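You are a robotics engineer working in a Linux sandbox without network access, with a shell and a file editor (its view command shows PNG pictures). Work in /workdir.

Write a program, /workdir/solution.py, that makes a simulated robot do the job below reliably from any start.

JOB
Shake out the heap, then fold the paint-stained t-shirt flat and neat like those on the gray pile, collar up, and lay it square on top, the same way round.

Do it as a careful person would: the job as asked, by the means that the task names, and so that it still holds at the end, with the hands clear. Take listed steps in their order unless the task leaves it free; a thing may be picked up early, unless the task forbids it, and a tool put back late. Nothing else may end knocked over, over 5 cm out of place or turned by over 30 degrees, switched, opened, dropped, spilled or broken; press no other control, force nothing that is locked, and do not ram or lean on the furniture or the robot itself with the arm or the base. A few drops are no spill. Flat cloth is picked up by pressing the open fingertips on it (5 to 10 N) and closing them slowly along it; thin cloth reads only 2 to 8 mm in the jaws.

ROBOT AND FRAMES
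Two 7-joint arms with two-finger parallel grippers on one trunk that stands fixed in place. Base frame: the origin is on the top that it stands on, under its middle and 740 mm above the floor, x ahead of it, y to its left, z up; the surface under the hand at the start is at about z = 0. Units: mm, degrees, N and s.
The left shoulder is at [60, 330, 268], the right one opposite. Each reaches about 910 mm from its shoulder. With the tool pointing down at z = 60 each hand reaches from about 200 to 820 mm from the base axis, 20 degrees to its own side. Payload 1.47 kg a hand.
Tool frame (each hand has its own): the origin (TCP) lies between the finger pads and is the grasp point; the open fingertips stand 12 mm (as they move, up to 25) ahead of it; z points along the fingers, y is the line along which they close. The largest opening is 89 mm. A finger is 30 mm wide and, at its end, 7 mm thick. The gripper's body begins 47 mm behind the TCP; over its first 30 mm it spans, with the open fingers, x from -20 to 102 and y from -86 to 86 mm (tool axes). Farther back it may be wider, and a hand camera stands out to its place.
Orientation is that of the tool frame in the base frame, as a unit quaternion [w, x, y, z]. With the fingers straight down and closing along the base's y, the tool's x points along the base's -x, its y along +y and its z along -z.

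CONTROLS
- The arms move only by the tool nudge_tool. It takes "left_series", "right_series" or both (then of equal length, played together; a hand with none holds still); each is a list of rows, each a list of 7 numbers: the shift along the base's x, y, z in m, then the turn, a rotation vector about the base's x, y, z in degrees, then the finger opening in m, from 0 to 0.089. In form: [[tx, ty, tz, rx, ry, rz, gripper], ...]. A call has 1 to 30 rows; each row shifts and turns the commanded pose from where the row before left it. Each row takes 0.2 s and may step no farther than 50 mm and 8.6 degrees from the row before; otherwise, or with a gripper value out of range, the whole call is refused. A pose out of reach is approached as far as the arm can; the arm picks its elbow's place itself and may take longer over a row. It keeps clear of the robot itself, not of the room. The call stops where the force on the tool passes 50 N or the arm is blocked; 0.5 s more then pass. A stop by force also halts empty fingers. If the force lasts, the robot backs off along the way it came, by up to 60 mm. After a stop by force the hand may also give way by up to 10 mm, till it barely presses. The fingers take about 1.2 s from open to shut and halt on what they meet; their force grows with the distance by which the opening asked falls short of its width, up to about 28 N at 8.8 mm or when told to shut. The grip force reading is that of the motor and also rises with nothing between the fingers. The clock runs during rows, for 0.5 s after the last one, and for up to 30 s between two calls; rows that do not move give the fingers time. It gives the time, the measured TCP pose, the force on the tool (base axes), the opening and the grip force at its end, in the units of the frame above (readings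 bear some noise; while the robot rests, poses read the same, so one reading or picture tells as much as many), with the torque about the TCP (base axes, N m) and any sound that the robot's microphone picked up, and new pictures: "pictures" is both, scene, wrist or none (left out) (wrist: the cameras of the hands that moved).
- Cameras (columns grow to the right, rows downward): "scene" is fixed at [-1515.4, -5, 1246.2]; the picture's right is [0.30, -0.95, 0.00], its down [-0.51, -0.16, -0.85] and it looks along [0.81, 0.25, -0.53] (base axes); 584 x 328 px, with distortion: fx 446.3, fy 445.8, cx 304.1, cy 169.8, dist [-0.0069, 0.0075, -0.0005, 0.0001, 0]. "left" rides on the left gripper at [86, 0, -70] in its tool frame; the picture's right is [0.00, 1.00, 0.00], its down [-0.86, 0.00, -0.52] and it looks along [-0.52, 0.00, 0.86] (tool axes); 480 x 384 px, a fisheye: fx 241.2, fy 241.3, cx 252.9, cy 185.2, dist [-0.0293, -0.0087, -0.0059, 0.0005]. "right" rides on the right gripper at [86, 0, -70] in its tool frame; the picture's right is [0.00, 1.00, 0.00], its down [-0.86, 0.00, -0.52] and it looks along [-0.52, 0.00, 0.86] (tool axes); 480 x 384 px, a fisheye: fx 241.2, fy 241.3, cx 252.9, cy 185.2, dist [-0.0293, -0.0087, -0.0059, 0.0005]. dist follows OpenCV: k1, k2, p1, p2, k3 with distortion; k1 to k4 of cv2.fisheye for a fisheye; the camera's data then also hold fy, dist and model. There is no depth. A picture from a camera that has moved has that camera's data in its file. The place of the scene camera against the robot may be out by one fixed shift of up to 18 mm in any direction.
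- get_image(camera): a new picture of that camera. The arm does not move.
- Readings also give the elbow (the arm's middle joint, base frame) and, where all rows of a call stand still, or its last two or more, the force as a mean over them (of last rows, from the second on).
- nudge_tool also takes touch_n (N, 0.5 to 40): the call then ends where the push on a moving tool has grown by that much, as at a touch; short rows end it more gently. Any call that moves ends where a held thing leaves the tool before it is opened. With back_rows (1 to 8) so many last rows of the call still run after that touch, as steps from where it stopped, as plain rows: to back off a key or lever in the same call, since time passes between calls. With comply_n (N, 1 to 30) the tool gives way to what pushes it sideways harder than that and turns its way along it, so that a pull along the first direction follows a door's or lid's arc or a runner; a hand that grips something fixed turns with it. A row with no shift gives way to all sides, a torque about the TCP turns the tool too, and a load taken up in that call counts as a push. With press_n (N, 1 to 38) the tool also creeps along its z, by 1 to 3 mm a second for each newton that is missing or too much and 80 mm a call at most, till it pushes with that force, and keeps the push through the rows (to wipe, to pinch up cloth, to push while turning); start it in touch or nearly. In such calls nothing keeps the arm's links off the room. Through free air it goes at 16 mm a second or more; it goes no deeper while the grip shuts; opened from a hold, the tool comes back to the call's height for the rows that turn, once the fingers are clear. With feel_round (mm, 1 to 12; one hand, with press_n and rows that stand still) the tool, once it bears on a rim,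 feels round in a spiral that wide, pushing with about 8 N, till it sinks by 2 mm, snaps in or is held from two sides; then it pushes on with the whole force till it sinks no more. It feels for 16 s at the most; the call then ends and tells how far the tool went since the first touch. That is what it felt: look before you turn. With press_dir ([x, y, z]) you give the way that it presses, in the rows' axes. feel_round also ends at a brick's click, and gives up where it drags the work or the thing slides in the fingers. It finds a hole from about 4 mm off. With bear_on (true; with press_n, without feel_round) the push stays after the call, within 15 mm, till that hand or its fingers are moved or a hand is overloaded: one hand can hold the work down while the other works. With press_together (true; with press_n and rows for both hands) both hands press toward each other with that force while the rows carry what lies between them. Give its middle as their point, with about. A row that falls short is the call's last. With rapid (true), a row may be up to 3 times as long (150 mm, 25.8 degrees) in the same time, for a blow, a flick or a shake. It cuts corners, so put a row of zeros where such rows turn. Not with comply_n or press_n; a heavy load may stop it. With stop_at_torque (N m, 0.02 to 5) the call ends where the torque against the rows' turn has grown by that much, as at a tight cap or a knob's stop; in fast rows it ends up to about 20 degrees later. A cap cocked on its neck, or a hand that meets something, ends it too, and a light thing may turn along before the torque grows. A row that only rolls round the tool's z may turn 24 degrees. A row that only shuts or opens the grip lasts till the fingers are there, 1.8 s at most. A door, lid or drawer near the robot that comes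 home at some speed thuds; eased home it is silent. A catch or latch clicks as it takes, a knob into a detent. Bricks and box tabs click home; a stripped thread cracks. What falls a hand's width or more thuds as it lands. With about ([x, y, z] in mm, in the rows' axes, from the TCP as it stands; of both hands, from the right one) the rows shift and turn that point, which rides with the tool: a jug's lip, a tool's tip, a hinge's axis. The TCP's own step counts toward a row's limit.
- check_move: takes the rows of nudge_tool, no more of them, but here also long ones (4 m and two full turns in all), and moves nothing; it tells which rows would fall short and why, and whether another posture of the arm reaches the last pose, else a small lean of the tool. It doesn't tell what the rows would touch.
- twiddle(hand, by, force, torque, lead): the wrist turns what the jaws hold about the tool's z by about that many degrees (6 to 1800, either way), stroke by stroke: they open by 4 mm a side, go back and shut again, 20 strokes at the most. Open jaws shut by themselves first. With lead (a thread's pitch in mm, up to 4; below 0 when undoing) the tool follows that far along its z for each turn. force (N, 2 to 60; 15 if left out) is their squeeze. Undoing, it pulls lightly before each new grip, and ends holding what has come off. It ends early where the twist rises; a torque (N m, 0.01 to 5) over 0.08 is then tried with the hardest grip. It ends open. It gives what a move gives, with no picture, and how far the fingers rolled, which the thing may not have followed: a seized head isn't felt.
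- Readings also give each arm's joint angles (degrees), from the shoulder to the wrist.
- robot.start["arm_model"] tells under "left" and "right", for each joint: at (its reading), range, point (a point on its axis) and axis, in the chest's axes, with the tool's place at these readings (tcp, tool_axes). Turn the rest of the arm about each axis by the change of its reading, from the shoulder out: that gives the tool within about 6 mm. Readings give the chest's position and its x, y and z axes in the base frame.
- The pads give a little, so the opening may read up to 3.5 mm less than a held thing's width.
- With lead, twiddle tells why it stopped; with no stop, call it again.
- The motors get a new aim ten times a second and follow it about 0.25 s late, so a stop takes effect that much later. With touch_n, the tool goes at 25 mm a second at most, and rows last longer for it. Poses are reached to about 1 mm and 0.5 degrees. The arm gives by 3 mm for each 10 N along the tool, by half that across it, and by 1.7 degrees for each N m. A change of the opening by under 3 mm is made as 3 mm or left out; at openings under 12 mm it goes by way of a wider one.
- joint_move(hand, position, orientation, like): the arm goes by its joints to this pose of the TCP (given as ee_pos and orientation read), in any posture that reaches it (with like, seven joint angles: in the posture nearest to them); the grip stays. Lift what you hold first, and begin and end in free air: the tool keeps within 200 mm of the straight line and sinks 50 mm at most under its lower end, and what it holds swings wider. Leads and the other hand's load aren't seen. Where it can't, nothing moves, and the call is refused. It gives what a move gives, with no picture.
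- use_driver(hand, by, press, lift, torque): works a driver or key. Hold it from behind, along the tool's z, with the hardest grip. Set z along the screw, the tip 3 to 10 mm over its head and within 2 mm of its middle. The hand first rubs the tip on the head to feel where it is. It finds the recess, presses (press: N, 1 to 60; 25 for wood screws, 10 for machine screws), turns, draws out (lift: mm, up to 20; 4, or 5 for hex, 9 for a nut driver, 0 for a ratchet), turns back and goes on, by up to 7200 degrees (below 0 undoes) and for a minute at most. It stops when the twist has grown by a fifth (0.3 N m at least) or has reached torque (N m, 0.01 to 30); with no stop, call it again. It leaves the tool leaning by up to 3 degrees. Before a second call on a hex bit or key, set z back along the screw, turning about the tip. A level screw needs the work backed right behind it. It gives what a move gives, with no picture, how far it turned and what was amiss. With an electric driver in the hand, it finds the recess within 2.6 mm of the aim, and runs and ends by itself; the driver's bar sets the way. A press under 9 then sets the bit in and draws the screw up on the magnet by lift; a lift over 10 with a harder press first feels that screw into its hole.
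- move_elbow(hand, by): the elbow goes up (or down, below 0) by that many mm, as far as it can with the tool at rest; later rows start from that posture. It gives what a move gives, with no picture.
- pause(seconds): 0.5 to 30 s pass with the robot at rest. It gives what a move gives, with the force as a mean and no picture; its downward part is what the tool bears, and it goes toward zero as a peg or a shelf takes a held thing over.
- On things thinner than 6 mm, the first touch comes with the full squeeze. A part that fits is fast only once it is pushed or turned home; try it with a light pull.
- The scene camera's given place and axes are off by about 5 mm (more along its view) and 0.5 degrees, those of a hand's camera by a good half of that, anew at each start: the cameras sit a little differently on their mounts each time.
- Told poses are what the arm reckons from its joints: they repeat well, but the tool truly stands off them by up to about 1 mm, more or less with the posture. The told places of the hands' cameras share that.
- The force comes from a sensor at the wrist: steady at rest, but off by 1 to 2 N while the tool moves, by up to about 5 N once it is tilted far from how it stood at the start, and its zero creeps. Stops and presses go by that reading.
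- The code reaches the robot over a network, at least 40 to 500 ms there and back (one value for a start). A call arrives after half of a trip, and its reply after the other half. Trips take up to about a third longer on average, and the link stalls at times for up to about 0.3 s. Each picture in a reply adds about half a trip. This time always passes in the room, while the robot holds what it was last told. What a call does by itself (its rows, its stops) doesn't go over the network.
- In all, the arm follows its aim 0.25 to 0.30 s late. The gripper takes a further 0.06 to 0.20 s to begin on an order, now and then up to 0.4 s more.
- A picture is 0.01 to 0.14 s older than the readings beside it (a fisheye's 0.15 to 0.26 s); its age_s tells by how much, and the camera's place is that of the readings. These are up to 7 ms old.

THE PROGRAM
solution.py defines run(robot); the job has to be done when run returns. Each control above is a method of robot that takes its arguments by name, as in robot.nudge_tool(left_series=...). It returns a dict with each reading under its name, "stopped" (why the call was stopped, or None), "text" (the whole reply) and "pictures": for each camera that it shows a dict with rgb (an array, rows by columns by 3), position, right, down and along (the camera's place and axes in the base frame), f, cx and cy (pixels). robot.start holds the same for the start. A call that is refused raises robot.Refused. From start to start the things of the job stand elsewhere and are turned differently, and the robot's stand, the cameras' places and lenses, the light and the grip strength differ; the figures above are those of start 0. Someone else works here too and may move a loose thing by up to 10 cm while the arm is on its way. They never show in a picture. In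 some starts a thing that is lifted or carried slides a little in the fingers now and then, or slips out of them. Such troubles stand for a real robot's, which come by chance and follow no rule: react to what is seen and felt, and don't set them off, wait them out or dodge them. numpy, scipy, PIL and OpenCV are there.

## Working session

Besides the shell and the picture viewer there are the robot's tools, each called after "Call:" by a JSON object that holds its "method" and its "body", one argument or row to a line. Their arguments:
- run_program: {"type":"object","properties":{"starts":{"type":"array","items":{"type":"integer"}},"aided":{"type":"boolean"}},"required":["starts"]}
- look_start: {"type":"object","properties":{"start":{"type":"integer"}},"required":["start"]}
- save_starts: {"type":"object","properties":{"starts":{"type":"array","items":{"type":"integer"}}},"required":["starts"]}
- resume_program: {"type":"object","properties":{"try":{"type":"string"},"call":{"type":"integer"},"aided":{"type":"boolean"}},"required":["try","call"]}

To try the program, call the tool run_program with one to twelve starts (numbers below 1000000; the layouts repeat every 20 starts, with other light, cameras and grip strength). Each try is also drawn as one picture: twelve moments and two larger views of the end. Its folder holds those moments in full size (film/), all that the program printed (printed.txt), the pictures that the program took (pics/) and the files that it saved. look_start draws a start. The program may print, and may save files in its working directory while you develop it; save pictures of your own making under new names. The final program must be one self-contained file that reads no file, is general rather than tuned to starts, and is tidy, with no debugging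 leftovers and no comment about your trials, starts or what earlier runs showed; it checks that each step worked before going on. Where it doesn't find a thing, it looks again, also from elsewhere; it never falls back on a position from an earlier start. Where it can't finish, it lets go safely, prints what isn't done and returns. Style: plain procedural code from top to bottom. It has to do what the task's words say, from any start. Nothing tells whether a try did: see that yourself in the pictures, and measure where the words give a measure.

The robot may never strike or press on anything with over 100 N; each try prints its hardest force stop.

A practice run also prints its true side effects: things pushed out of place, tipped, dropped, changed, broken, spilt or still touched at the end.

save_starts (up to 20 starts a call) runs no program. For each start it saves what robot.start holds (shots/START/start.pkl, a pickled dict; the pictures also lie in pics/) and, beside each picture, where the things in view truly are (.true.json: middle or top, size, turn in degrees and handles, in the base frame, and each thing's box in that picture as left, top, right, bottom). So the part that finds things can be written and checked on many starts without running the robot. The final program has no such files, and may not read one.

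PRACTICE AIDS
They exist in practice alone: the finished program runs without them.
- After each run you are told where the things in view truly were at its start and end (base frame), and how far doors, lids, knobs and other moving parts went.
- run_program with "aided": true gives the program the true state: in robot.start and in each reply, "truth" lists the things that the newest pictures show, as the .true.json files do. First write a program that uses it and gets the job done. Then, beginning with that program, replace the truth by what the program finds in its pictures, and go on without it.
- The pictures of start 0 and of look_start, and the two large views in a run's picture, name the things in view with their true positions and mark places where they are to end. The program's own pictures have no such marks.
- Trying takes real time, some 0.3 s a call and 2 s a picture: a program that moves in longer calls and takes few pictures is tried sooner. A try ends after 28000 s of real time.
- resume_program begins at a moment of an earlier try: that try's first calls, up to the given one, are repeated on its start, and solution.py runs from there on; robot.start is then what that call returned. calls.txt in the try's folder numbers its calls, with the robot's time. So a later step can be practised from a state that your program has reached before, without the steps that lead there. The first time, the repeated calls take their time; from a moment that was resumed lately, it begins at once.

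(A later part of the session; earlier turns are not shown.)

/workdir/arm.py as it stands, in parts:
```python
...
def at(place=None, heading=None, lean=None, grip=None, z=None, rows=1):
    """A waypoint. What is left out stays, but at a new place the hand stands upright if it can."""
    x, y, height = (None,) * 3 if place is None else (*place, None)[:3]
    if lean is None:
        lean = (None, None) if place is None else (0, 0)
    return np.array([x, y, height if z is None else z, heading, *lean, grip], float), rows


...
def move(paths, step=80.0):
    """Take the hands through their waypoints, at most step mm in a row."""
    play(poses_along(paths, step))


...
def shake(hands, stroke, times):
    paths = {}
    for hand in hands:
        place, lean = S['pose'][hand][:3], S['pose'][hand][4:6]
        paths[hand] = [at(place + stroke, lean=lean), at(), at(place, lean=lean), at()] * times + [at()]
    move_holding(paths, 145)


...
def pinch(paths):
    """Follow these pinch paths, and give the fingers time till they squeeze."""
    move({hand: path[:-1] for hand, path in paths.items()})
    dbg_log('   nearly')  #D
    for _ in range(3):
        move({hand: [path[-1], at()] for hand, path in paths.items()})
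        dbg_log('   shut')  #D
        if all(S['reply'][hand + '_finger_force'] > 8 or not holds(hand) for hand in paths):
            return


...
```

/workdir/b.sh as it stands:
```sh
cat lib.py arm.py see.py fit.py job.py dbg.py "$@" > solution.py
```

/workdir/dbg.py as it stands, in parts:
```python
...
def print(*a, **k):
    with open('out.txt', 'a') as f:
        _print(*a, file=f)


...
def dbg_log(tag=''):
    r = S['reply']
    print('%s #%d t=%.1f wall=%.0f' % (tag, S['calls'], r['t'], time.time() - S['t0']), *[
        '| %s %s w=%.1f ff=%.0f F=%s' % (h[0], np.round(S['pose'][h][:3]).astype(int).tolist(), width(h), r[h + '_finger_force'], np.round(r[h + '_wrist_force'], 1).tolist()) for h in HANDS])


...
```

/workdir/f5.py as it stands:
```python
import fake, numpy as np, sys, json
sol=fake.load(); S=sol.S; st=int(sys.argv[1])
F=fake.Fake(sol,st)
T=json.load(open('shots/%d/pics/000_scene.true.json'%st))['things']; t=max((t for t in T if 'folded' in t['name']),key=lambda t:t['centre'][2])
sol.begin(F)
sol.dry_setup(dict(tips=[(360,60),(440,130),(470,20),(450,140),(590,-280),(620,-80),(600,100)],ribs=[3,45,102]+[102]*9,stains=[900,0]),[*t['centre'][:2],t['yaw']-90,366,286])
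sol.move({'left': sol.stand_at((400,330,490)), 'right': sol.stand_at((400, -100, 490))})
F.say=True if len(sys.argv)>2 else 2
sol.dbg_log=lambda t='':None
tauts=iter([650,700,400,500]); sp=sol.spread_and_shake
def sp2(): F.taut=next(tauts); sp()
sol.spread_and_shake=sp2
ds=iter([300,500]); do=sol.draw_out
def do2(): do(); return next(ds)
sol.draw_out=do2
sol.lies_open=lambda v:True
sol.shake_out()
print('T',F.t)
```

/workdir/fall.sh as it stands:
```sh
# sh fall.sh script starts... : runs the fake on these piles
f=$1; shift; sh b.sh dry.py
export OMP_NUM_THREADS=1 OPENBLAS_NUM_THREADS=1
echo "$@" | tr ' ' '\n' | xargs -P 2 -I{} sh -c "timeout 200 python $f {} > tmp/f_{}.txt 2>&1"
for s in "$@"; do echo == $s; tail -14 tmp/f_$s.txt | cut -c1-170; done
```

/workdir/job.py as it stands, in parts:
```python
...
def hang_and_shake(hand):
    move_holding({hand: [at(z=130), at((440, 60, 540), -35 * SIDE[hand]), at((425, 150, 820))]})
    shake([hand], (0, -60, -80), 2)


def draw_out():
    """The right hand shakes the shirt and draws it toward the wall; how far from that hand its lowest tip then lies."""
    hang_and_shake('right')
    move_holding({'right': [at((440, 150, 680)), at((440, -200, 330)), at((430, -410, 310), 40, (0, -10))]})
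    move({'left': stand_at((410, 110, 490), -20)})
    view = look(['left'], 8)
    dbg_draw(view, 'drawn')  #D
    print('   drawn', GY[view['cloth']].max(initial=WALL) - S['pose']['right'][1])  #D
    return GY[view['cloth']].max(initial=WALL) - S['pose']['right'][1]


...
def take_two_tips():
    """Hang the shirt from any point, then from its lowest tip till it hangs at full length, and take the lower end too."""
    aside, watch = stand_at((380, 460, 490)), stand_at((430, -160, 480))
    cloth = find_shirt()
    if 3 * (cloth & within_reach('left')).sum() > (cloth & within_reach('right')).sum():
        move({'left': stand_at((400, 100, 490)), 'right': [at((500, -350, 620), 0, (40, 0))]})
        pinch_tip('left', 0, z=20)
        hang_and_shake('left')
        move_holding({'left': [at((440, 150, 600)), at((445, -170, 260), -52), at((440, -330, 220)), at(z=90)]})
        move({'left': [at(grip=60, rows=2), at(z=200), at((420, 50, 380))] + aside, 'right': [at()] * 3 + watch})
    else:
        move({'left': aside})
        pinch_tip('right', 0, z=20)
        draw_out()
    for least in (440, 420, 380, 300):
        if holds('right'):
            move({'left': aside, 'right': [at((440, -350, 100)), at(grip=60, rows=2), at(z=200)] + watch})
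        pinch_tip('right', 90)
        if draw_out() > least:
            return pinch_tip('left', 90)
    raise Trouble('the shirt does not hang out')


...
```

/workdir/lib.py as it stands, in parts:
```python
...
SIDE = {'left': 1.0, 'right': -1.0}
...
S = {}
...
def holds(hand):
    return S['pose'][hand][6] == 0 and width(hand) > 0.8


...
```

View /workdir/runs/024_start56/film.png

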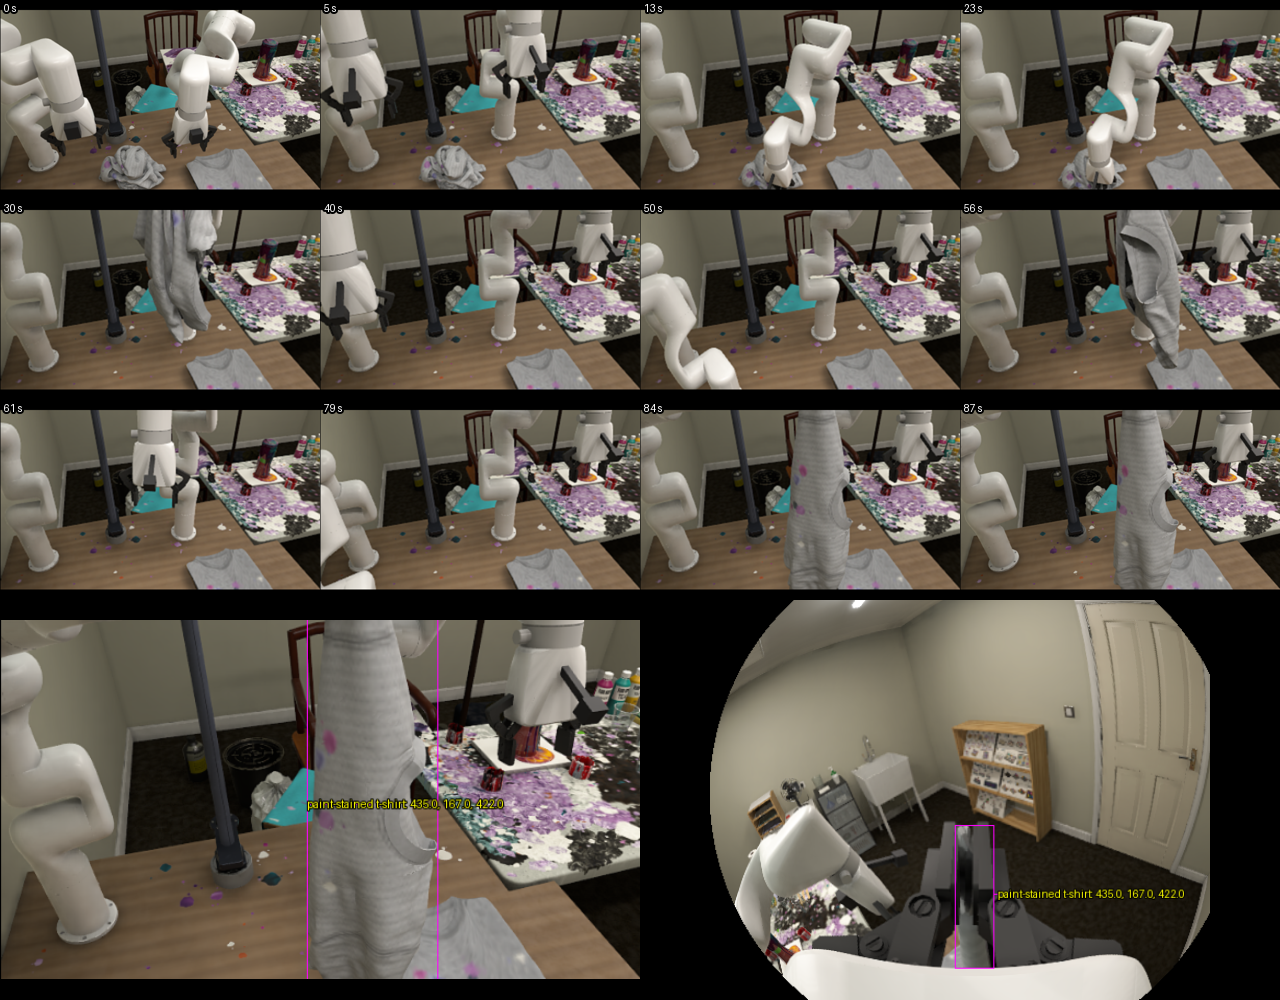

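View /workdir/v/a.png

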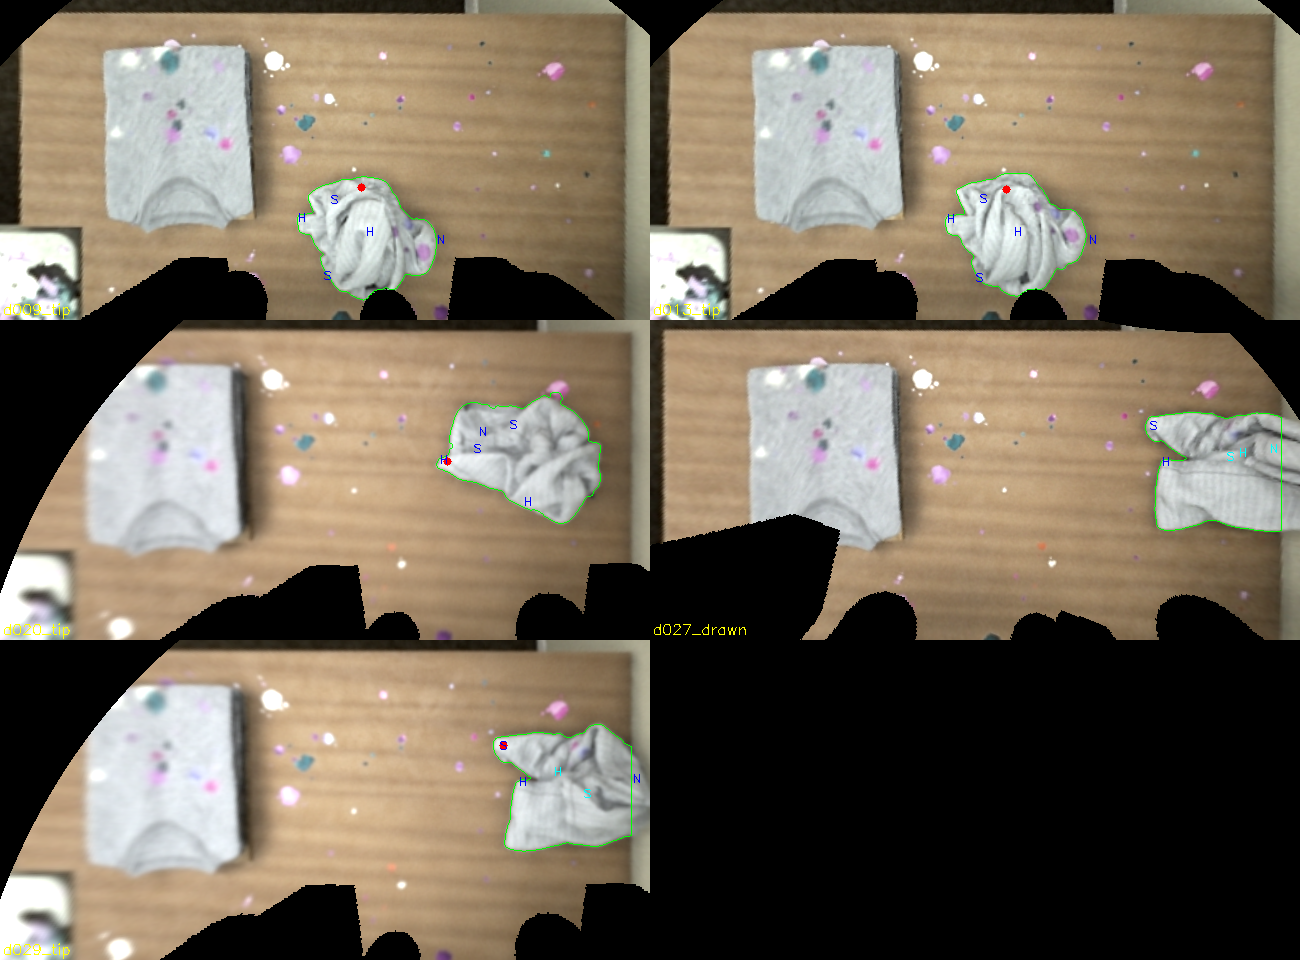

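```bash
cd /workdir && ls runs/024_start56/pics runs/024_start40/pics runs/024_start53/pics | grep png; cat runs/024_start56/calls.txt | cut -c1-100; python - <<'E'
import cv2,glob,numpy as np
def g(p): return cv2.resize(cv2.imread(p),(640,480))
f=lambda s:[x for x in sorted(glob.glob('runs/024_start%d/pics/*left.png'%s))]
print(f(56),f(40),f(53))
ims=[g('runs/024_start56/film/07_56s.png'),g(f(56)[-1]),g(f(40)[-2]),g(f(53)[-2])]
cv2.imwrite('v/m.png',np.vstack([np.hstack(ims[:2]),np.hstack(ims[2:])]))
E
```

```text
000_left.png
000_right.png
000_scene.png
002_left.png
003_right.png
006_left.png
007_right.png
011_left.png
022_right.png
032_left.png
035_right.png
045_left.png
048_right.png
000_left.png
000_right.png
000_scene.png
002_left.png
003_right.png
006_left.png
007_right.png
011_left.png
021_right.png
031_left.png
034_right.png
044_left.png
047_right.png
000_left.png
000_right.png
000_scene.png
002_left.png
003_right.png
005_left.png
007_right.png
010_left.png
015_left.png
025_right.png
035_left.png
037_right.png
1 3.5 s nudge_tool
2 3.5 s get_image
3 3.7 s get_image
4 5.0 s nudge_tool
5 5.1 s get_image
6 5.2 s get_image
7 6.6 s joint_move
8 8.2 s nudge_tool
9 8.3 s get_image
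10 13.0 s nudge_tool
11 14.0 s nudge_tool
12 17.5 s nudge_tool
13 17.6 s get_image
14 23.1 s nudge_tool
15 24.8 s nudge_tool
16 27.8 s nudge_tool
17 30.3 s nudge_tool
18 34.7 s nudge_tool
19 40.0 s nudge_tool
20 40.1 s get_image
21 44.2 s nudge_tool
22 50.1 s nudge_tool
23 53.5 s nudge_tool
24 56.3 s nudge_tool
25 59.5 s nudge_tool
26 61.4 s nudge_tool
27 61.5 s get_image
28 65.8 s nudge_tool
29 65.9 s get_image
30 79.2 s nudge_tool
31 80.9 s nudge_tool
32 84.5 s nudge_tool
33 87.2 s nudge_tool
['runs/024_start56/pics/000_left.png', 'runs/024_start56/pics/002_left.png', 'runs/024_start56/pics/005_left.png', 'runs/024_start56/pics/010_left.png', 'runs/024_start56/pics/015_left.png', 'runs/024_start56/pics/035_left.png'] ['runs/024_start40/pics/000_left.png', 'runs/024_start40/pics/002_left.png', 'runs/024_start40/pics/006_left.png', 'runs/024_start40/pics/011_left.png', 'runs/024_start40/pics/032_left.png', 'runs/024_start40/pics/045_left.png'] ['runs/024_start53/pics/000_left.png', 'runs/024_start53/pics/002_left.png', 'runs/024_start53/pics/006_left.png', 'runs/024_start53/pics/011_left.png', 'runs/024_start53/pics/031_left.png', 'runs/024_start53/pics/044_left.png']
```

View /workdir/v/m.png

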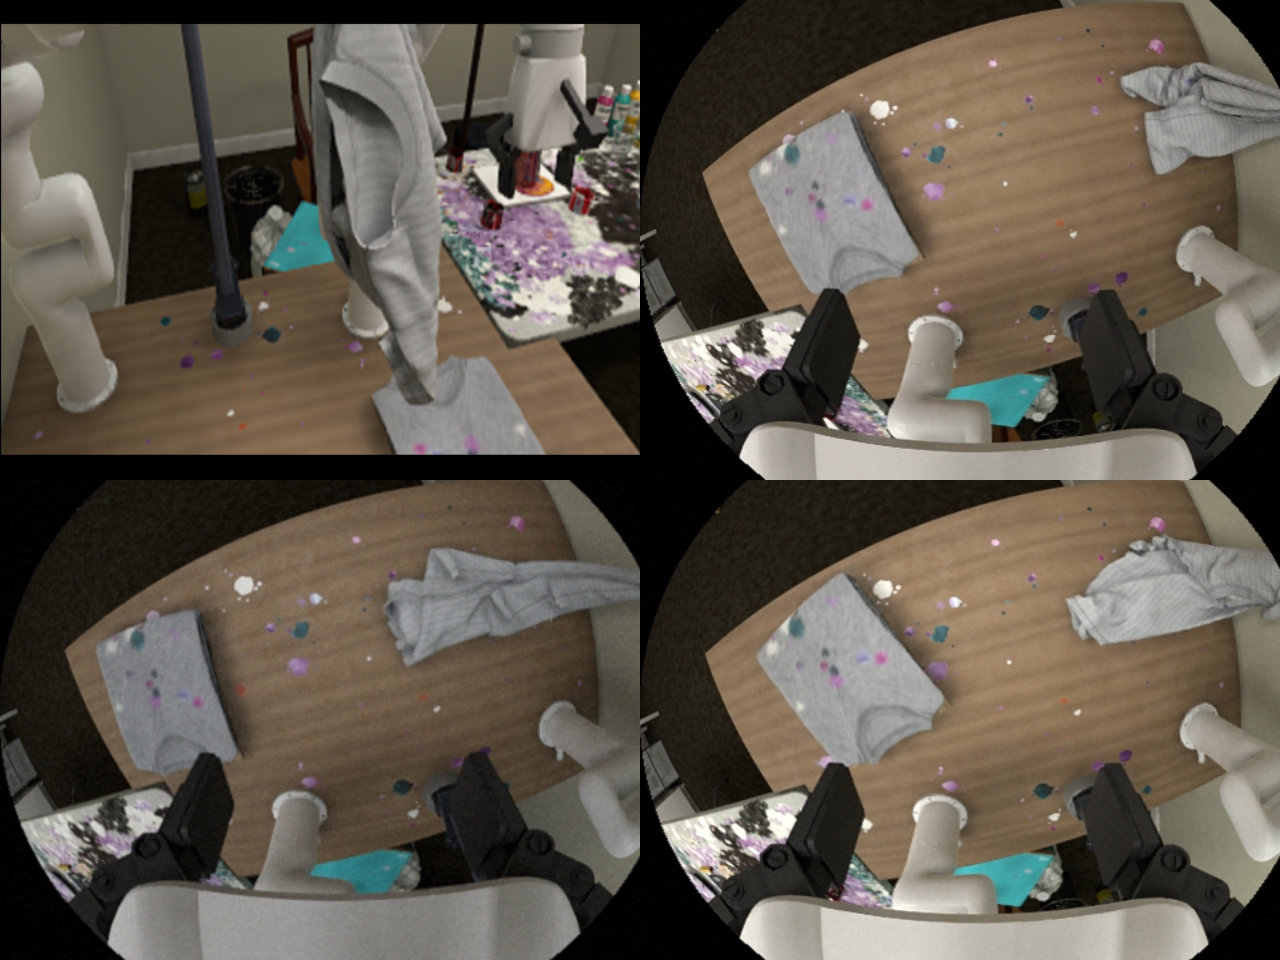

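View /workdir/v/c.png

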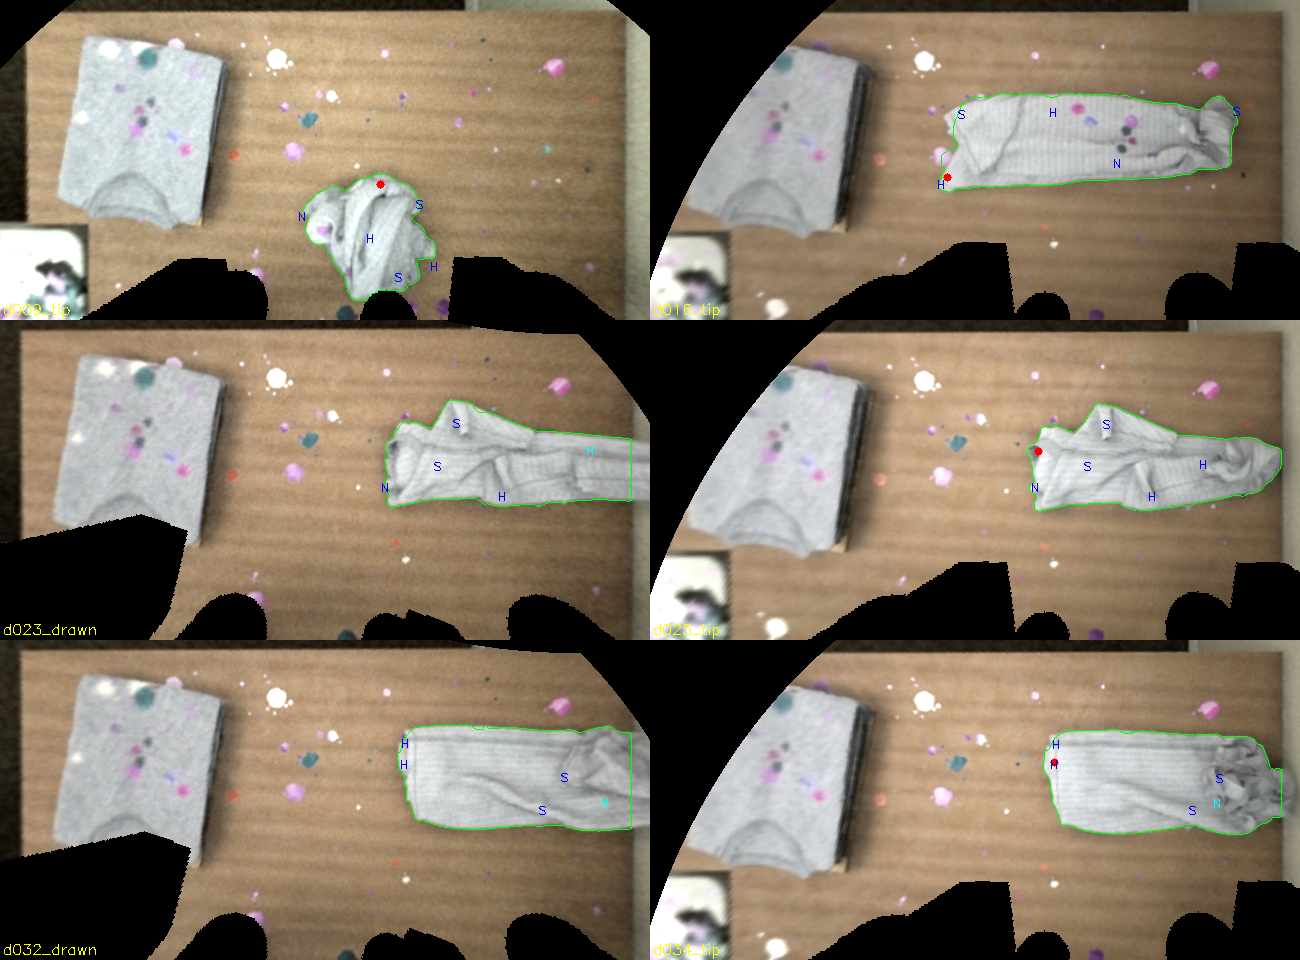

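View /workdir/v/b.png

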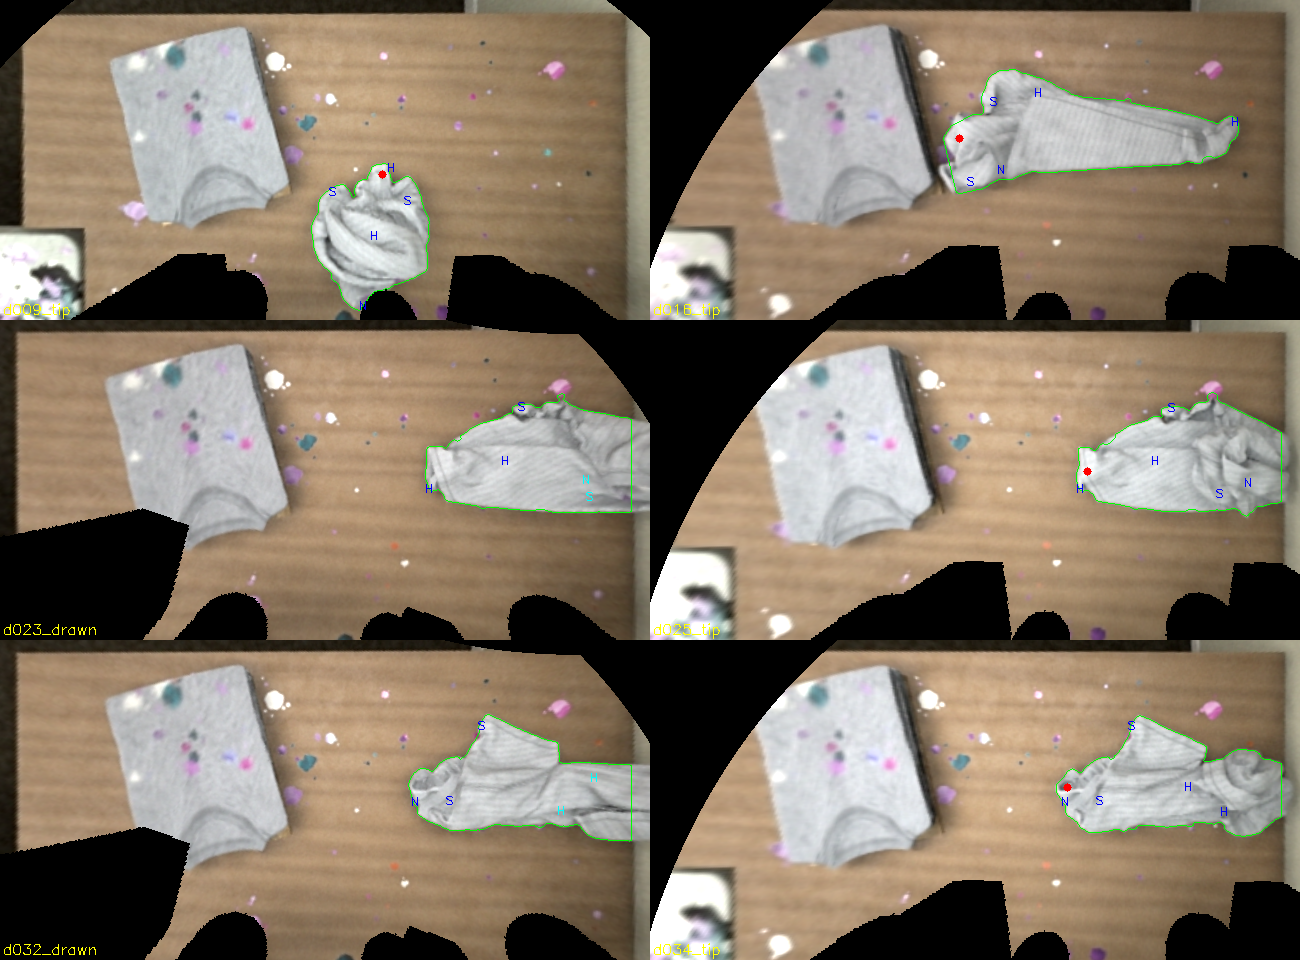

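```bash
cd /workdir && python - <<'E'
def sub(f,a,b):
    s=open(f).read(); assert s.count(a)==1,(f,a,s.count(a)); open(f,'w').write(s.replace(a,b))
sub('job.py',"""at((440, 60, 540), -35 * SIDE[hand]), at((425, 150, 820))]})
    shake([hand], (0, -60, -80), 2)""","""at((430, 130, 520), -35 * SIDE[hand]), at((425, 150, 820))]})
    shake([hand], (0, 0, -100), 2)""")
sub('job.py',"[at((440, 150, 680)), at((440, -200, 330)), at((430, -410, 310), 40, (0, -10))]})","[at((440, -220, 390)), at((430, -410, 310), 40, (0, -10))]}, 65)")
sub('job.py',"[at((440, 150, 600)), at((445, -170, 260), -52), at((440, -330, 220)), at(z=90)]","[at((435, 110, 640)), at((445, -170, 280), -52), at((440, -330, 220)), at(z=90)]")
sub('arm.py',"""    \"\"\"Follow these pinch paths, and give the fingers time till they squeeze.\"\"\"
    move({hand: path[:-1] for hand, path in paths.items()})
    dbg_log('   nearly')  #D
    for _ in range(3):
        move({hand: [path[-1], at()] for hand, path in paths.items()})
        dbg_log('   shut')  #D
        if all(S['reply'][hand + '_finger_force'] > 8 or not holds(hand) for hand in paths):
            return
""","""    \"\"\"Follow these pinch paths; the fingers shut in a call of its own, which gives them time.\"\"\"
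    move({hand: path[:-1] for hand, path in paths.items()})
    move({hand: [path[-1], at()] for hand, path in paths.items()})
    dbg_log('   shut')  #D
""")
E
sh b.sh dry.py && export OMP_NUM_THREADS=1 && timeout 300 python f5.py 5 v 2>&1 | cut -c1-170 | grep -v "^gap" | grep -v "rows=[12] " | head -22; sh fall.sh f5.py 2 10 13 19 0 7
```

```text
t=3.5 rows=14 l [398, 330, 502] miss=0 v=12 r [398, -100, 502] miss=0 v=14 (6, 6) arms=176 wall=52 mast=259 base=184 cramp=390 j7=35 
t=6.3 rows=5 l [398, 100, 502] miss=0 v=5 r [492, -350, 629] miss=0 v=7 (5, 5) arms=222 wall=18 mast=259 base=288 cramp=517 j7=142 
t=10.0 rows=15 l [334, 60, 25] miss=0 v=14 (5, 5) arms=317 wall=18 mast=224 base=194 cramp=309 j7=147 
t=14.4 rows=13 l [404, 161, 827] miss=0 v=17 (6, 5) arms=327 wall=18 mast=243 base=197 cramp=316 j7=164 
t=16.9 rows=9 l [404, 161, 827] miss=0 v=30 (7, 5) arms=402 wall=18 mast=259 base=341 cramp=477 j7=163 
t=20.4 rows=14 l [434, -319, 111] miss=0 v=13 (3, 7) arms=162 wall=18 mast=214 base=228 cramp=531 j7=154 
t=24.5 rows=17 l [378, 460, 502] miss=0 v=11 r [428, -160, 492] miss=0 v=4 (3, 7) arms=189 wall=18 mast=213 base=223 cramp=488 j7=151 
t=28.4 rows=16 l [378, 460, 502] miss=0 v=0 r [428, -160, 492] miss=0 v=15 (5, 5) arms=438 wall=24 mast=259 base=197 cramp=318 j7=151 
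t=32.3 rows=16 r [442, 104, 25] miss=0 v=11 (7, 3) arms=287 wall=56 mast=247 base=275 cramp=493 j7=154 
t=36.5 rows=12 r [408, 132, 819] miss=0 v=11 (5, 6) arms=226 wall=93 mast=246 base=275 cramp=508 j7=149 
t=39.0 rows=9 r [408, 132, 819] miss=0 v=25 (5, 7) arms=259 wall=86 mast=232 base=275 cramp=497 j7=149 
   swivel right -8 [ 4. 29.] joint j1 -1 err 0.0
t=43.8 rows=13 r [430, -406, 335] miss=0 v=19 (1, 7) arms=305 wall=32 mast=234 base=275 cramp=428 j7=133 
t=45.7 rows=6 l [408, 111, 502] miss=0 v=7 (5, 1) arms=328 wall=32 mast=259 base=263 cramp=428 j7=133 
   drawn 666.0
t=49.4 rows=15 l [378, 460, 502] miss=0 v=7 r [428, -160, 492] miss=0 v=13 (5, 1) arms=394 wall=29 mast=257 base=199 cramp=320 j7=133 
t=53.1 rows=15 r [472, -6, 25] miss=0 v=10 (0, 5) arms=391 wall=61 mast=259 base=275 cramp=450 j7=158 
t=57.5 rows=13 r [408, 132, 819] miss=0 v=11 (5, 5) arms=234 wall=95 mast=241 base=275 cramp=454 j7=152 
t=60.0 rows=9 r [408, 132, 819] miss=0 v=25 (5, 7) arms=259 wall=91 mast=224 base=275 cramp=497 j7=152 
t=63.3 rows=13 r [430, -406, 335] miss=0 v=19 (1, 7) arms=305 wall=20 mast=242 base=275 cramp=428 j7=135 
t=65.2 rows=6 l [408, 111, 502] miss=0 v=7 (5, 1) arms=330 wall=20 mast=259 base=263 cramp=428 j7=135 
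   drawn 666.0
== 2
t=3.5 rows=14 l [398, 330, 502] miss=0 v=11 r [398, -100, 502] miss=0 v=14 (6, 6) arms=147 wall=71 mast=249 base=201 cramp=419 j7=39 
   drawn 634.0
   drawn 634.0
   swivel right -4 [ 2. 29.] joint j1 -1 err 0.0
   turn right 665
   turn left 714
   swivel right 9 [ 4. 26.] joint j1 0 err 0.0
T 130.10000000000002
== 10
t=3.5 rows=14 l [398, 330, 502] miss=0 v=12 r [398, -100, 502] miss=0 v=14 (6, 6) arms=168 wall=43 mast=259 base=192 cramp=417 j7=48 
   swivel right -7 [ 3. 36.] joint j1 0 err 0.0
   drawn 666.0
   drawn 666.0
   swivel right -4 [ 4. 29.] joint j1 -1 err 0.0
   turn right 665
   turn left 714
   swivel right 8 [ 6. 29.] joint j1 -3 err 0.0
T 131.60000000000002
== 13
t=3.5 rows=14 l [398, 330, 502] miss=0 v=13 r [398, -100, 502] miss=0 v=14 (6, 6) arms=199 wall=41 mast=259 base=208 cramp=407 j7=30 
   swivel right -8 [ 0. 37.] joint j1 -1 err 0.0
   drawn 634.0
   drawn 634.0
   swivel right -4 [ 7. 28.] joint j1 -2 err 0.0
   turn right 665
   turn left 714
   swivel right 10 [ 2. 27.] joint j1 0 err 0.0
T 131.60000000000002
== 19
t=3.5 rows=14 l [398, 330, 502] miss=0 v=12 r [398, -100, 502] miss=0 v=14 (5, 5) arms=139 wall=56 mast=259 base=203 cramp=424 j7=48 
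   swivel right -7 [ 5. 28.] joint j1 0 err 0.0
   drawn 634.0
   drawn 634.0
   swivel right -4 [ 5. 29.] joint j1 -1 err 0.0
   turn right 665
   turn left 714
   swivel right 10 [ 3. 26.] joint j1 2 err 0.0
T 131.60000000000002
== 0
t=3.5 rows=14 l [398, 330, 502] miss=0 v=12 r [398, -100, 502] miss=0 v=14 (5, 5) arms=109 wall=58 mast=259 base=215 cramp=409 j7=38 
   swivel right -9 [ 1. 30.] joint j1 -2 err 0.0
   drawn 666.0
   drawn 666.0
   swivel right -3 [ 9. 28.] joint j1 0 err 0.0
   turn right 665
   turn left 714
   swivel right 8 [ 8. 29.] joint j1 -2 err 0.0
T 131.60000000000002
== 7
t=3.5 rows=14 l [398, 330, 502] miss=0 v=12 r [398, -100, 502] miss=0 v=14 (6, 6) arms=184 wall=21 mast=248 base=191 cramp=399 j7=31 
   swivel right -7 [ 2. 34.] joint j1 1 err 0.0
   drawn 660.0
   drawn 660.0
   swivel right -4 [ 2. 28.] joint j1 0 err 0.0
   turn right 665
   turn left 714
   swivel right 8 [ 7. 29.] joint j1 -3 err 0.0
T 131.60000000000002
```

```bash
cd /workdir && sed -i 's/^WALL_CAP = .*/WALL_CAP = 8400/' dbg.py && sh b.sh && python -c "import solution" && cp job.py old/job_025.py && cp arm.py old/arm_025.py
```

```text
(no output)
```

Call:
{"method": "run_program", "body": {
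  "starts": [62,64,65,66,67,70,73,74,75,76,77,78],
  "aided": true
}}

```text
start 62: the program ran to its end; ended at 475 s after 245 calls; force stops 2, the hardest at 50 N; side effects: sh tee is still touched; picture: runs/025_start62/film.png
truly, at the start (base frame, mm): paint-stained t-shirt middle [230.0, 40.0, 40.0], its own corners (two of the hem, then the upper outer ends) [[118.0, 126.0, 2.0], [232.0, 47.0, 1.0], [121.0, -1.0, 2.0], [191.0, 134.0, 1.0]], the middle of its top edge [357.0, -23.0, 2.0], 13% lying open; folded gray t-shirt middle [413.0, 336.0, 38.0], turned 98.0 degrees; folded gray t-shirt middle [415.0, 340.0, 19.0], turned 97.0 degrees; shirt board middle [411.0, 339.0, 5.0], turned 98.0 degrees
truly, at the end (base frame, mm): paint-stained t-shirt middle [591.0, -126.0, 392.0], its own corners (two of the hem, then the upper outer ends) [[594.0, -375.0, 660.0], [640.0, -409.0, 266.0], [523.0, -4.0, 28.0], [602.0, 61.0, 678.0]], the middle of its top edge [652.0, 50.0, 365.0], 13% lying open
0 up
   ribs 45 44
   turn left 739
   truth #241 [[321, -378, 139], [422, -102, 7], [319, 340, 49], [577, -105, 4], [429, 197, 45]] open 0.42 top 164.0 up
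   shut #243 t=470.2 wall=8331 | l [560, -100, 0] w=4.6 ff=28 F=[-0.3, -0.4, 2.7] | r [330, -370, 150] w=2.7 ff=11 F=[-0.2, 0.6, -1.4]
TIME CAP

start 64: the program ran to its end; ended at 230 s after 97 calls; force stops 0; side effects: none; picture: runs/025_start64/film.png
truly, at the start (base frame, mm): paint-stained t-shirt middle [230.0, 40.0, 40.0], its own corners (two of the hem, then the upper outer ends) [[104.0, 105.0, 2.0], [231.0, 47.0, 1.0], [129.0, -19.0, 2.0], [175.0, 125.0, 1.0]], the middle of its top edge [366.0, 0.0, 2.0], 13% lying open; folded gray t-shirt middle [444.0, 421.0, 38.0], turned 87.0 degrees; folded gray t-shirt middle [447.0, 423.0, 19.0], turned 85.0 degrees; shirt board middle [442.0, 424.0, 5.0], turned 86.0 degrees
truly, at the end (base frame, mm): paint-stained t-shirt middle [450.0, 422.0, 65.0], its own corners (two of the hem, then the upper outer ends) [[336.0, 395.0, 50.0], [309.0, 492.0, 62.0], [353.0, 397.0, 80.0], [377.0, 410.0, 74.0]], the middle of its top edge [274.0, 451.0, 50.0], 26% lying open
[399, 422, 490] w=88.8 ff=0 F=[-0.5, 0.2, -0.1] | r [430, -130, 480] w=88.5 ff=0 F=[-0.3, -0.1, 0.3]
   truth #96 [[336, 395, 50], [309, 492, 62], [353, 397, 80], [377, 410, 74], [274, 451, 50]] open 0.26 top 94.0 down
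   ribs 171 215
   over [15.18107374 19.87517937] axis 171.0 -2.8624049819721193

start 65: the program ran to its end; ended at 486 s after 216 calls; force stops 0; side effects: sh tee is still touched; picture: runs/025_start65/film.png
truly, at the start (base frame, mm): paint-stained t-shirt middle [230.0, 40.0, 40.0], its own corners (two of the hem, then the upper outer ends) [[134.0, 144.0, 2.0], [233.0, 46.0, 1.0], [115.0, 19.0, 2.0], [208.0, 139.0, 1.0]], the middle of its top edge [344.0, -44.0, 2.0], 13% lying open; folded gray t-shirt middle [425.0, 461.0, 38.0], turned 94.0 degrees; folded gray t-shirt middle [427.0, 464.0, 19.0], turned 92.0 degrees; shirt board middle [423.0, 464.0, 5.0], turned 93.0 degrees
truly, at the end (base frame, mm): paint-stained t-shirt middle [432.0, 170.0, 394.0], its own corners (two of the hem, then the upper outer ends) [[446.0, 146.0, 41.0], [436.0, 221.0, 274.0], [419.0, 147.0, 808.0], [442.0, 223.0, 114.0]], the middle of its top edge [354.0, 167.0, 435.0], 8% lying open
]] open 0.19 top 338.0 down
   drawn 434.0
   truth #213 [[382, -325, 49], [302, -231, 2], [378, 16, 5], [422, -410, 1], [398, -135, 16]] open 0.23 top 110.0 down
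   shut #215 t=482.1 wall=8361 | l [380, 460, 490] w=88.8 ff=0 F=[0.0, 0.0, 0.2] | r [398, 6, 0] w=4.1 ff=28 F=[1.4, -0.8, 4.2]
TIME CAP

start 66: the program ran to its end; ended at 475 s after 203 calls; force stops 0; side effects: sh tee is still touched; picture: runs/025_start66/film.png
truly, at the start (base frame, mm): paint-stained t-shirt middle [230.0, 40.0, 40.0], its own corners (two of the hem, then the upper outer ends) [[268.0, -96.0, 2.0], [224.0, 36.0, 1.0], [342.0, 7.0, 2.0], [205.0, -58.0, 1.0]], the middle of its top edge [167.0, 167.0, 2.0], 13% lying open; folded gray t-shirt middle [428.0, 471.0, 38.0], turned 97.0 degrees; folded gray t-shirt middle [431.0, 474.0, 19.0], turned 96.0 degrees; shirt board middle [426.0, 474.0, 5.0], turned 96.0 degrees
truly, at the end (base frame, mm): paint-stained t-shirt middle [596.0, -192.0, 388.0], its own corners (two of the hem, then the upper outer ends) [[606.0, -362.0, 690.0], [535.0, -314.0, 253.0], [566.0, -71.0, 13.0], [590.0, -45.0, 685.0]], the middle of its top edge [628.0, -16.0, 345.0], 11% lying open
6.0 up
   ribs 50 12
   turn left 719
   truth #200 [[342, -363, 152], [399, -67, 18], [402, 292, 14], [533, -145, 9], [402, 192, 2]] open 0.38 top 177.0 up
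   shut #202 t=470.1 wall=8335 | l [524, -150, 0] w=4.5 ff=24 F=[-0.5, -0.3, 1.3] | r [330, -370, 150] w=3.6 ff=24 F=[0.3, 0.5, -0.5]
TIME CAP

start 67: the program ran to its end; ended at 454 s after 211 calls; force stops 0; side effects: sh tee is still touched; picture: runs/025_start67/film.png
truly, at the start (base frame, mm): paint-stained t-shirt middle [230.0, 40.0, 40.0], its own corners (two of the hem, then the upper outer ends) [[261.0, -98.0, 2.0], [224.0, 36.0, 1.0], [340.0, 1.0, 2.0], [200.0, -57.0, 1.0]], the middle of its top edge [173.0, 170.0, 2.0], 13% lying open; folded gray t-shirt middle [423.0, 455.0, 38.0], turned 108.0 degrees; folded gray t-shirt middle [424.0, 459.0, 19.0], turned 106.0 degrees; shirt board middle [420.0, 458.0, 5.0], turned 107.0 degrees
truly, at the end (base frame, mm): paint-stained t-shirt middle [592.0, -87.0, 488.0], its own corners (two of the hem, then the upper outer ends) [[609.0, -360.0, 692.0], [668.0, -163.0, 301.0], [599.0, 208.0, 682.0], [509.0, -109.0, 297.0]], the middle of its top edge [640.0, -74.0, 520.0], 19% lying open
int j1 0 err 4.0
   shut #208 t=448.0 wall=8302 | l [214, 82, 150] w=3.9 ff=23 F=[0.8, 0.6, 0.5] | r [546, -252, 0] w=6.0 ff=7 F=[-1.1, 0.7, 6.0]
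gap 528 pull -0.1 #210 t=453.0 wall=8399 | l [600, 158, 680] w=3.9 ff=24 F=[1.0, -0.4, -0.1] | r [600, -370, 680] w=3.3 ff=24 F=[-0.1, 0.6, 0.0]
TIME CAP

start 70: the program ran to its end; ended at 453 s after 216 calls; force stops 0; side effects: sh tee is still touched; picture: runs/025_start70/film.png
truly, at the start (base frame, mm): paint-stained t-shirt middle [230.0, 40.0, 40.0], its own corners (two of the hem, then the upper outer ends) [[94.0, 0.0, 2.0], [226.0, 46.0, 1.0], [198.0, -72.0, 2.0], [131.0, 64.0, 1.0]], the middle of its top edge [356.0, 106.0, 2.0], 13% lying open; folded gray t-shirt middle [429.0, 507.0, 38.0], turned 106.0 degrees; folded gray t-shirt middle [431.0, 511.0, 19.0], turned 105.0 degrees; shirt board middle [426.0, 510.0, 5.0], turned 106.0 degrees
truly, at the end (base frame, mm): paint-stained t-shirt middle [393.0, -50.0, 5.0], its own corners (two of the hem, then the upper outer ends) [[387.0, -291.0, 6.0], [568.0, -383.0, 15.0], [647.0, 169.0, 1.0], [397.0, 147.0, 10.0]], the middle of its top edge [313.0, 238.0, 2.0], 67% lying open; folded gray t-shirt middle [429.0, 509.0, 38.0], turned 106.0 degrees; shirt board middle [426.0, 510.0, 5.0], turned 106.0 degrees; folded gray t-shirt middle [431.0, 511.0, 19.0], turned 105.0 degrees
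.2, 4.1]
   truth #212 [[371, -293, 6], [588, -379, 14], [663, 158, 1], [377, 149, 8], [287, 236, 2]] open 0.72 top 30.0 up
   ribs 96 394
   flat fit [ 383. -413.   97.] 132.0 stains 1044.0 layout [ 412. -430.  101.]
   hem top -2.0 654.0
   swivel right 14 [-19.  27.] joint j1 -6 err 0.0
TIME CAP

start 73: the program ran to its end; ended at 424 s after 193 calls; force stops 0; side effects: sh tee is still touched; picture: runs/025_start73/film.png
truly, at the start (base frame, mm): paint-stained t-shirt middle [230.0, 40.0, 40.0], its own corners (two of the hem, then the upper outer ends) [[365.0, -1.0, 2.0], [230.0, 33.0, 1.0], [318.0, 116.0, 2.0], [299.0, -34.0, 1.0]], the middle of its top edge [89.0, 55.0, 2.0], 13% lying open; folded gray t-shirt middle [440.0, 365.0, 38.0], turned 104.0 degrees; folded gray t-shirt middle [442.0, 369.0, 19.0], turned 103.0 degrees; shirt board middle [438.0, 368.0, 5.0], turned 104.0 degrees
truly, at the end (base frame, mm): paint-stained t-shirt middle [592.0, -55.0, 501.0], its own corners (two of the hem, then the upper outer ends) [[578.0, 175.0, 155.0], [590.0, -286.0, 184.0], [592.0, -376.0, 673.0], [604.0, 287.0, 678.0]], the middle of its top edge [608.0, -45.0, 545.0], 10% lying open
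.5]
gap 583 pull 0.4 #191 t=422.0 wall=8383 | l [600, 213, 680] w=4.5 ff=4 F=[3.3, -1.8, 0.0] | r [600, -370, 680] w=3.5 ff=27 F=[-0.7, 1.2, -1.4]
gap 627 pull 0.9 #192 t=422.9 wall=8394 | l [600, 257, 680] w=4.5 ff=4 F=[3.7, -3.5, -0.1] | r [600, -370, 680] w=3.5 ff=28 F=[-0.8, 1.7, -1.4]
TIME CAP

start 74: the program ran to its end; ended at 613 s after 344 calls; force stops 0; side effects: pressed on wallx- with the arm or base; picture: runs/025_start74/film.png
truly, at the start (base frame, mm): paint-stained t-shirt middle [230.0, 40.0, 40.0], its own corners (two of the hem, then the upper outer ends) [[140.0, 149.0, 2.0], [234.0, 46.0, 1.0], [114.0, 25.0, 2.0], [213.0, 140.0, 1.0]], the middle of its top edge [339.0, -50.0, 2.0], 13% lying open; folded gray t-shirt middle [426.0, 440.0, 38.0], turned 81.0 degrees; folded gray t-shirt middle [429.0, 442.0, 19.0], turned 80.0 degrees; shirt board middle [425.0, 443.0, 5.0], turned 80.0 degrees
truly, at the end (base frame, mm): paint-stained t-shirt middle [385.0, -55.0, 31.0], its own corners (two of the hem, then the upper outer ends) [[458.0, 77.0, 45.0], [438.0, 127.0, 2.0], [383.0, -37.0, 1.0], [455.0, -78.0, 45.0]], the middle of its top edge [297.0, -153.0, 23.0], 19% lying open
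30, 480] w=60.1 ff=0 F=[0.2, -0.3, 0.3] | r [430, -270, 480] w=59.5 ff=0 F=[-0.7, -0.1, -0.2]
['stops so far: 32', 'stopped in row 5 (right hand): the arm was blocked (upper arm on something outside); the commanded pose is now the measured one']
Not done: the shirt is not folded neatly on the pile.

start 75: the program ran to its end; ended at 456 s after 221 calls; force stops 0; side effects: none; picture: runs/025_start75/film.png
truly, at the start (base frame, mm): paint-stained t-shirt middle [230.0, 40.0, 40.0], its own corners (two of the hem, then the upper outer ends) [[309.0, -78.0, 2.0], [226.0, 34.0, 1.0], [347.0, 43.0, 2.0], [237.0, -61.0, 1.0]], the middle of its top edge [130.0, 140.0, 2.0], 13% lying open; folded gray t-shirt middle [437.0, 470.0, 38.0], turned 102.0 degrees; folded gray t-shirt middle [439.0, 473.0, 19.0], turned 101.0 degrees; shirt board middle [435.0, 473.0, 5.0], turned 101.0 degrees
truly, at the end (base frame, mm): paint-stained t-shirt middle [436.0, 477.0, 66.0], its own corners (two of the hem, then the upper outer ends) [[339.0, 421.0, 57.0], [325.0, 521.0, 52.0], [338.0, 420.0, 73.0], [382.0, 469.0, 56.0]], the middle of its top edge [262.0, 464.0, 50.0], 25% lying open
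8386 | l [396, 480, 490] w=88.8 ff=0 F=[0.4, 0.0, 0.0] | r [430, -130, 480] w=88.8 ff=0 F=[0.1, 1.2, -0.2]
   truth #220 [[339, 421, 57], [325, 521, 52], [338, 420, 73], [382, 469, 56], [262, 464, 50]] open 0.25 top 97.0 up
   ribs 7 304
   over [17.25827683 21.96504398] axis 7.0 11.309931487265999

start 76: the program ran to its end; ended at 456 s after 202 calls; force stops 0; side effects: sh tee is still touched; picture: runs/025_start76/film.png
truly, at the start (base frame, mm): paint-stained t-shirt middle [230.0, 40.0, 40.0], its own corners (two of the hem, then the upper outer ends) [[265.0, 177.0, 2.0], [237.0, 41.0, 1.0], [150.0, 125.0, 2.0], [301.0, 112.0, 1.0]], the middle of its top edge [222.0, -101.0, 2.0], 13% lying open; folded gray t-shirt middle [421.0, 404.0, 38.0], turned 92.0 degrees; folded gray t-shirt middle [424.0, 408.0, 19.0], turned 91.0 degrees; shirt board middle [419.0, 408.0, 5.0], turned 91.0 degrees
truly, at the end (base frame, mm): paint-stained t-shirt middle [606.0, -254.0, 398.0], its own corners (two of the hem, then the upper outer ends) [[603.0, -62.0, 675.0], [611.0, -346.0, 650.0], [577.0, -388.0, 261.0], [623.0, -78.0, 156.0]], the middle of its top edge [624.0, -311.0, 112.0], 9% lying open
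 down
   ribs 45 27
   turn left 587
   truth #199 [[460, -176, 2], [322, -344, 127], [367, -166, 1], [408, 218, 8], [314, 86, 15]] open 0.24 top 173.0 down
   shut #201 t=451.0 wall=8360 | l [438, -176, 0] w=5.5 ff=6 F=[-0.7, -0.2, 4.1] | r [330, -370, 150] w=5.5 ff=18 F=[-0.3, 0.1, -0.3]
TIME CAP

start 77: the program ran to its end; ended at 473 s after 219 calls; force stops 0; side effects: none; picture: runs/025_start77/film.png
truly, at the start (base frame, mm): paint-stained t-shirt middle [230.0, 40.0, 40.0], its own corners (two of the hem, then the upper outer ends) [[316.0, -72.0, 2.0], [226.0, 34.0, 1.0], [346.0, 51.0, 2.0], [243.0, -60.0, 1.0]], the middle of its top edge [124.0, 134.0, 2.0], 13% lying open; folded gray t-shirt middle [441.0, 502.0, 38.0], turned 79.0 degrees; folded gray t-shirt middle [444.0, 505.0, 19.0], turned 78.0 degrees; shirt board middle [440.0, 506.0, 5.0], turned 78.0 degrees
truly, at the end (base frame, mm): paint-stained t-shirt middle [382.0, -97.0, 8.0], its own corners (two of the hem, then the upper outer ends) [[547.0, -449.0, 2.0], [332.0, -365.0, 5.0], [357.0, 108.0, 20.0], [688.0, 90.0, 0.0]], the middle of its top edge [319.0, 177.0, 4.0], 67% lying open
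truth #216 [[547, -449, 2], [345, -371, 217], [215, 93, 324], [688, 90, 0], [319, 174, 19]] open 0.6 top 340.0 down
   held fit [ 327. -448.   89.] 112.0 5852.0
folded #218 t=469.4 wall=8377 | l [338, 109, 18] w=4.1 ff=8 F=[0.4, -1.0, -0.6] | r [329, -366, 18] w=3.7 ff=28 F=[0.2, 2.0, 1.0]
TIME CAP

start 78: the program ran to its end; ended at 481 s after 236 calls; force stops 0; side effects: sh tee is still touched; picture: runs/025_start78/film.png
truly, at the start (base frame, mm): paint-stained t-shirt middle [230.0, 40.0, 40.0], its own corners (two of the hem, then the upper outer ends) [[178.0, 172.0, 2.0], [235.0, 45.0, 1.0], [115.0, 61.0, 2.0], [245.0, 140.0, 1.0]], the middle of its top edge [306.0, -79.0, 2.0], 13% lying open; folded gray t-shirt middle [445.0, 473.0, 38.0], turned 92.0 degrees; folded gray t-shirt middle [448.0, 476.0, 19.0], turned 90.0 degrees; shirt board middle [443.0, 476.0, 5.0], turned 91.0 degrees
truly, at the end (base frame, mm): paint-stained t-shirt middle [372.0, -121.0, 30.0], its own corners (two of the hem, then the upper outer ends) [[396.0, -191.0, 93.0], [311.0, -192.0, 1.0], [396.0, 26.0, 59.0], [255.0, -190.0, 1.0]], the middle of its top edge [385.0, 56.0, 2.0], 17% lying open
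-369, 232], [404, -95, 6], [300, 352, 239], [459, -231, 6], [373, 133, 2]] open 0.24 top 266.0 up
A step failed: the shirt does not open out
   truth #229 [[385, -195, 96], [310, -192, 1], [384, 31, 68], [255, -190, 1], [385, 56, 2]] open 0.17 top 134.0 down
pile [450. 474.   2. 354. 283.]
TIME CAP
```

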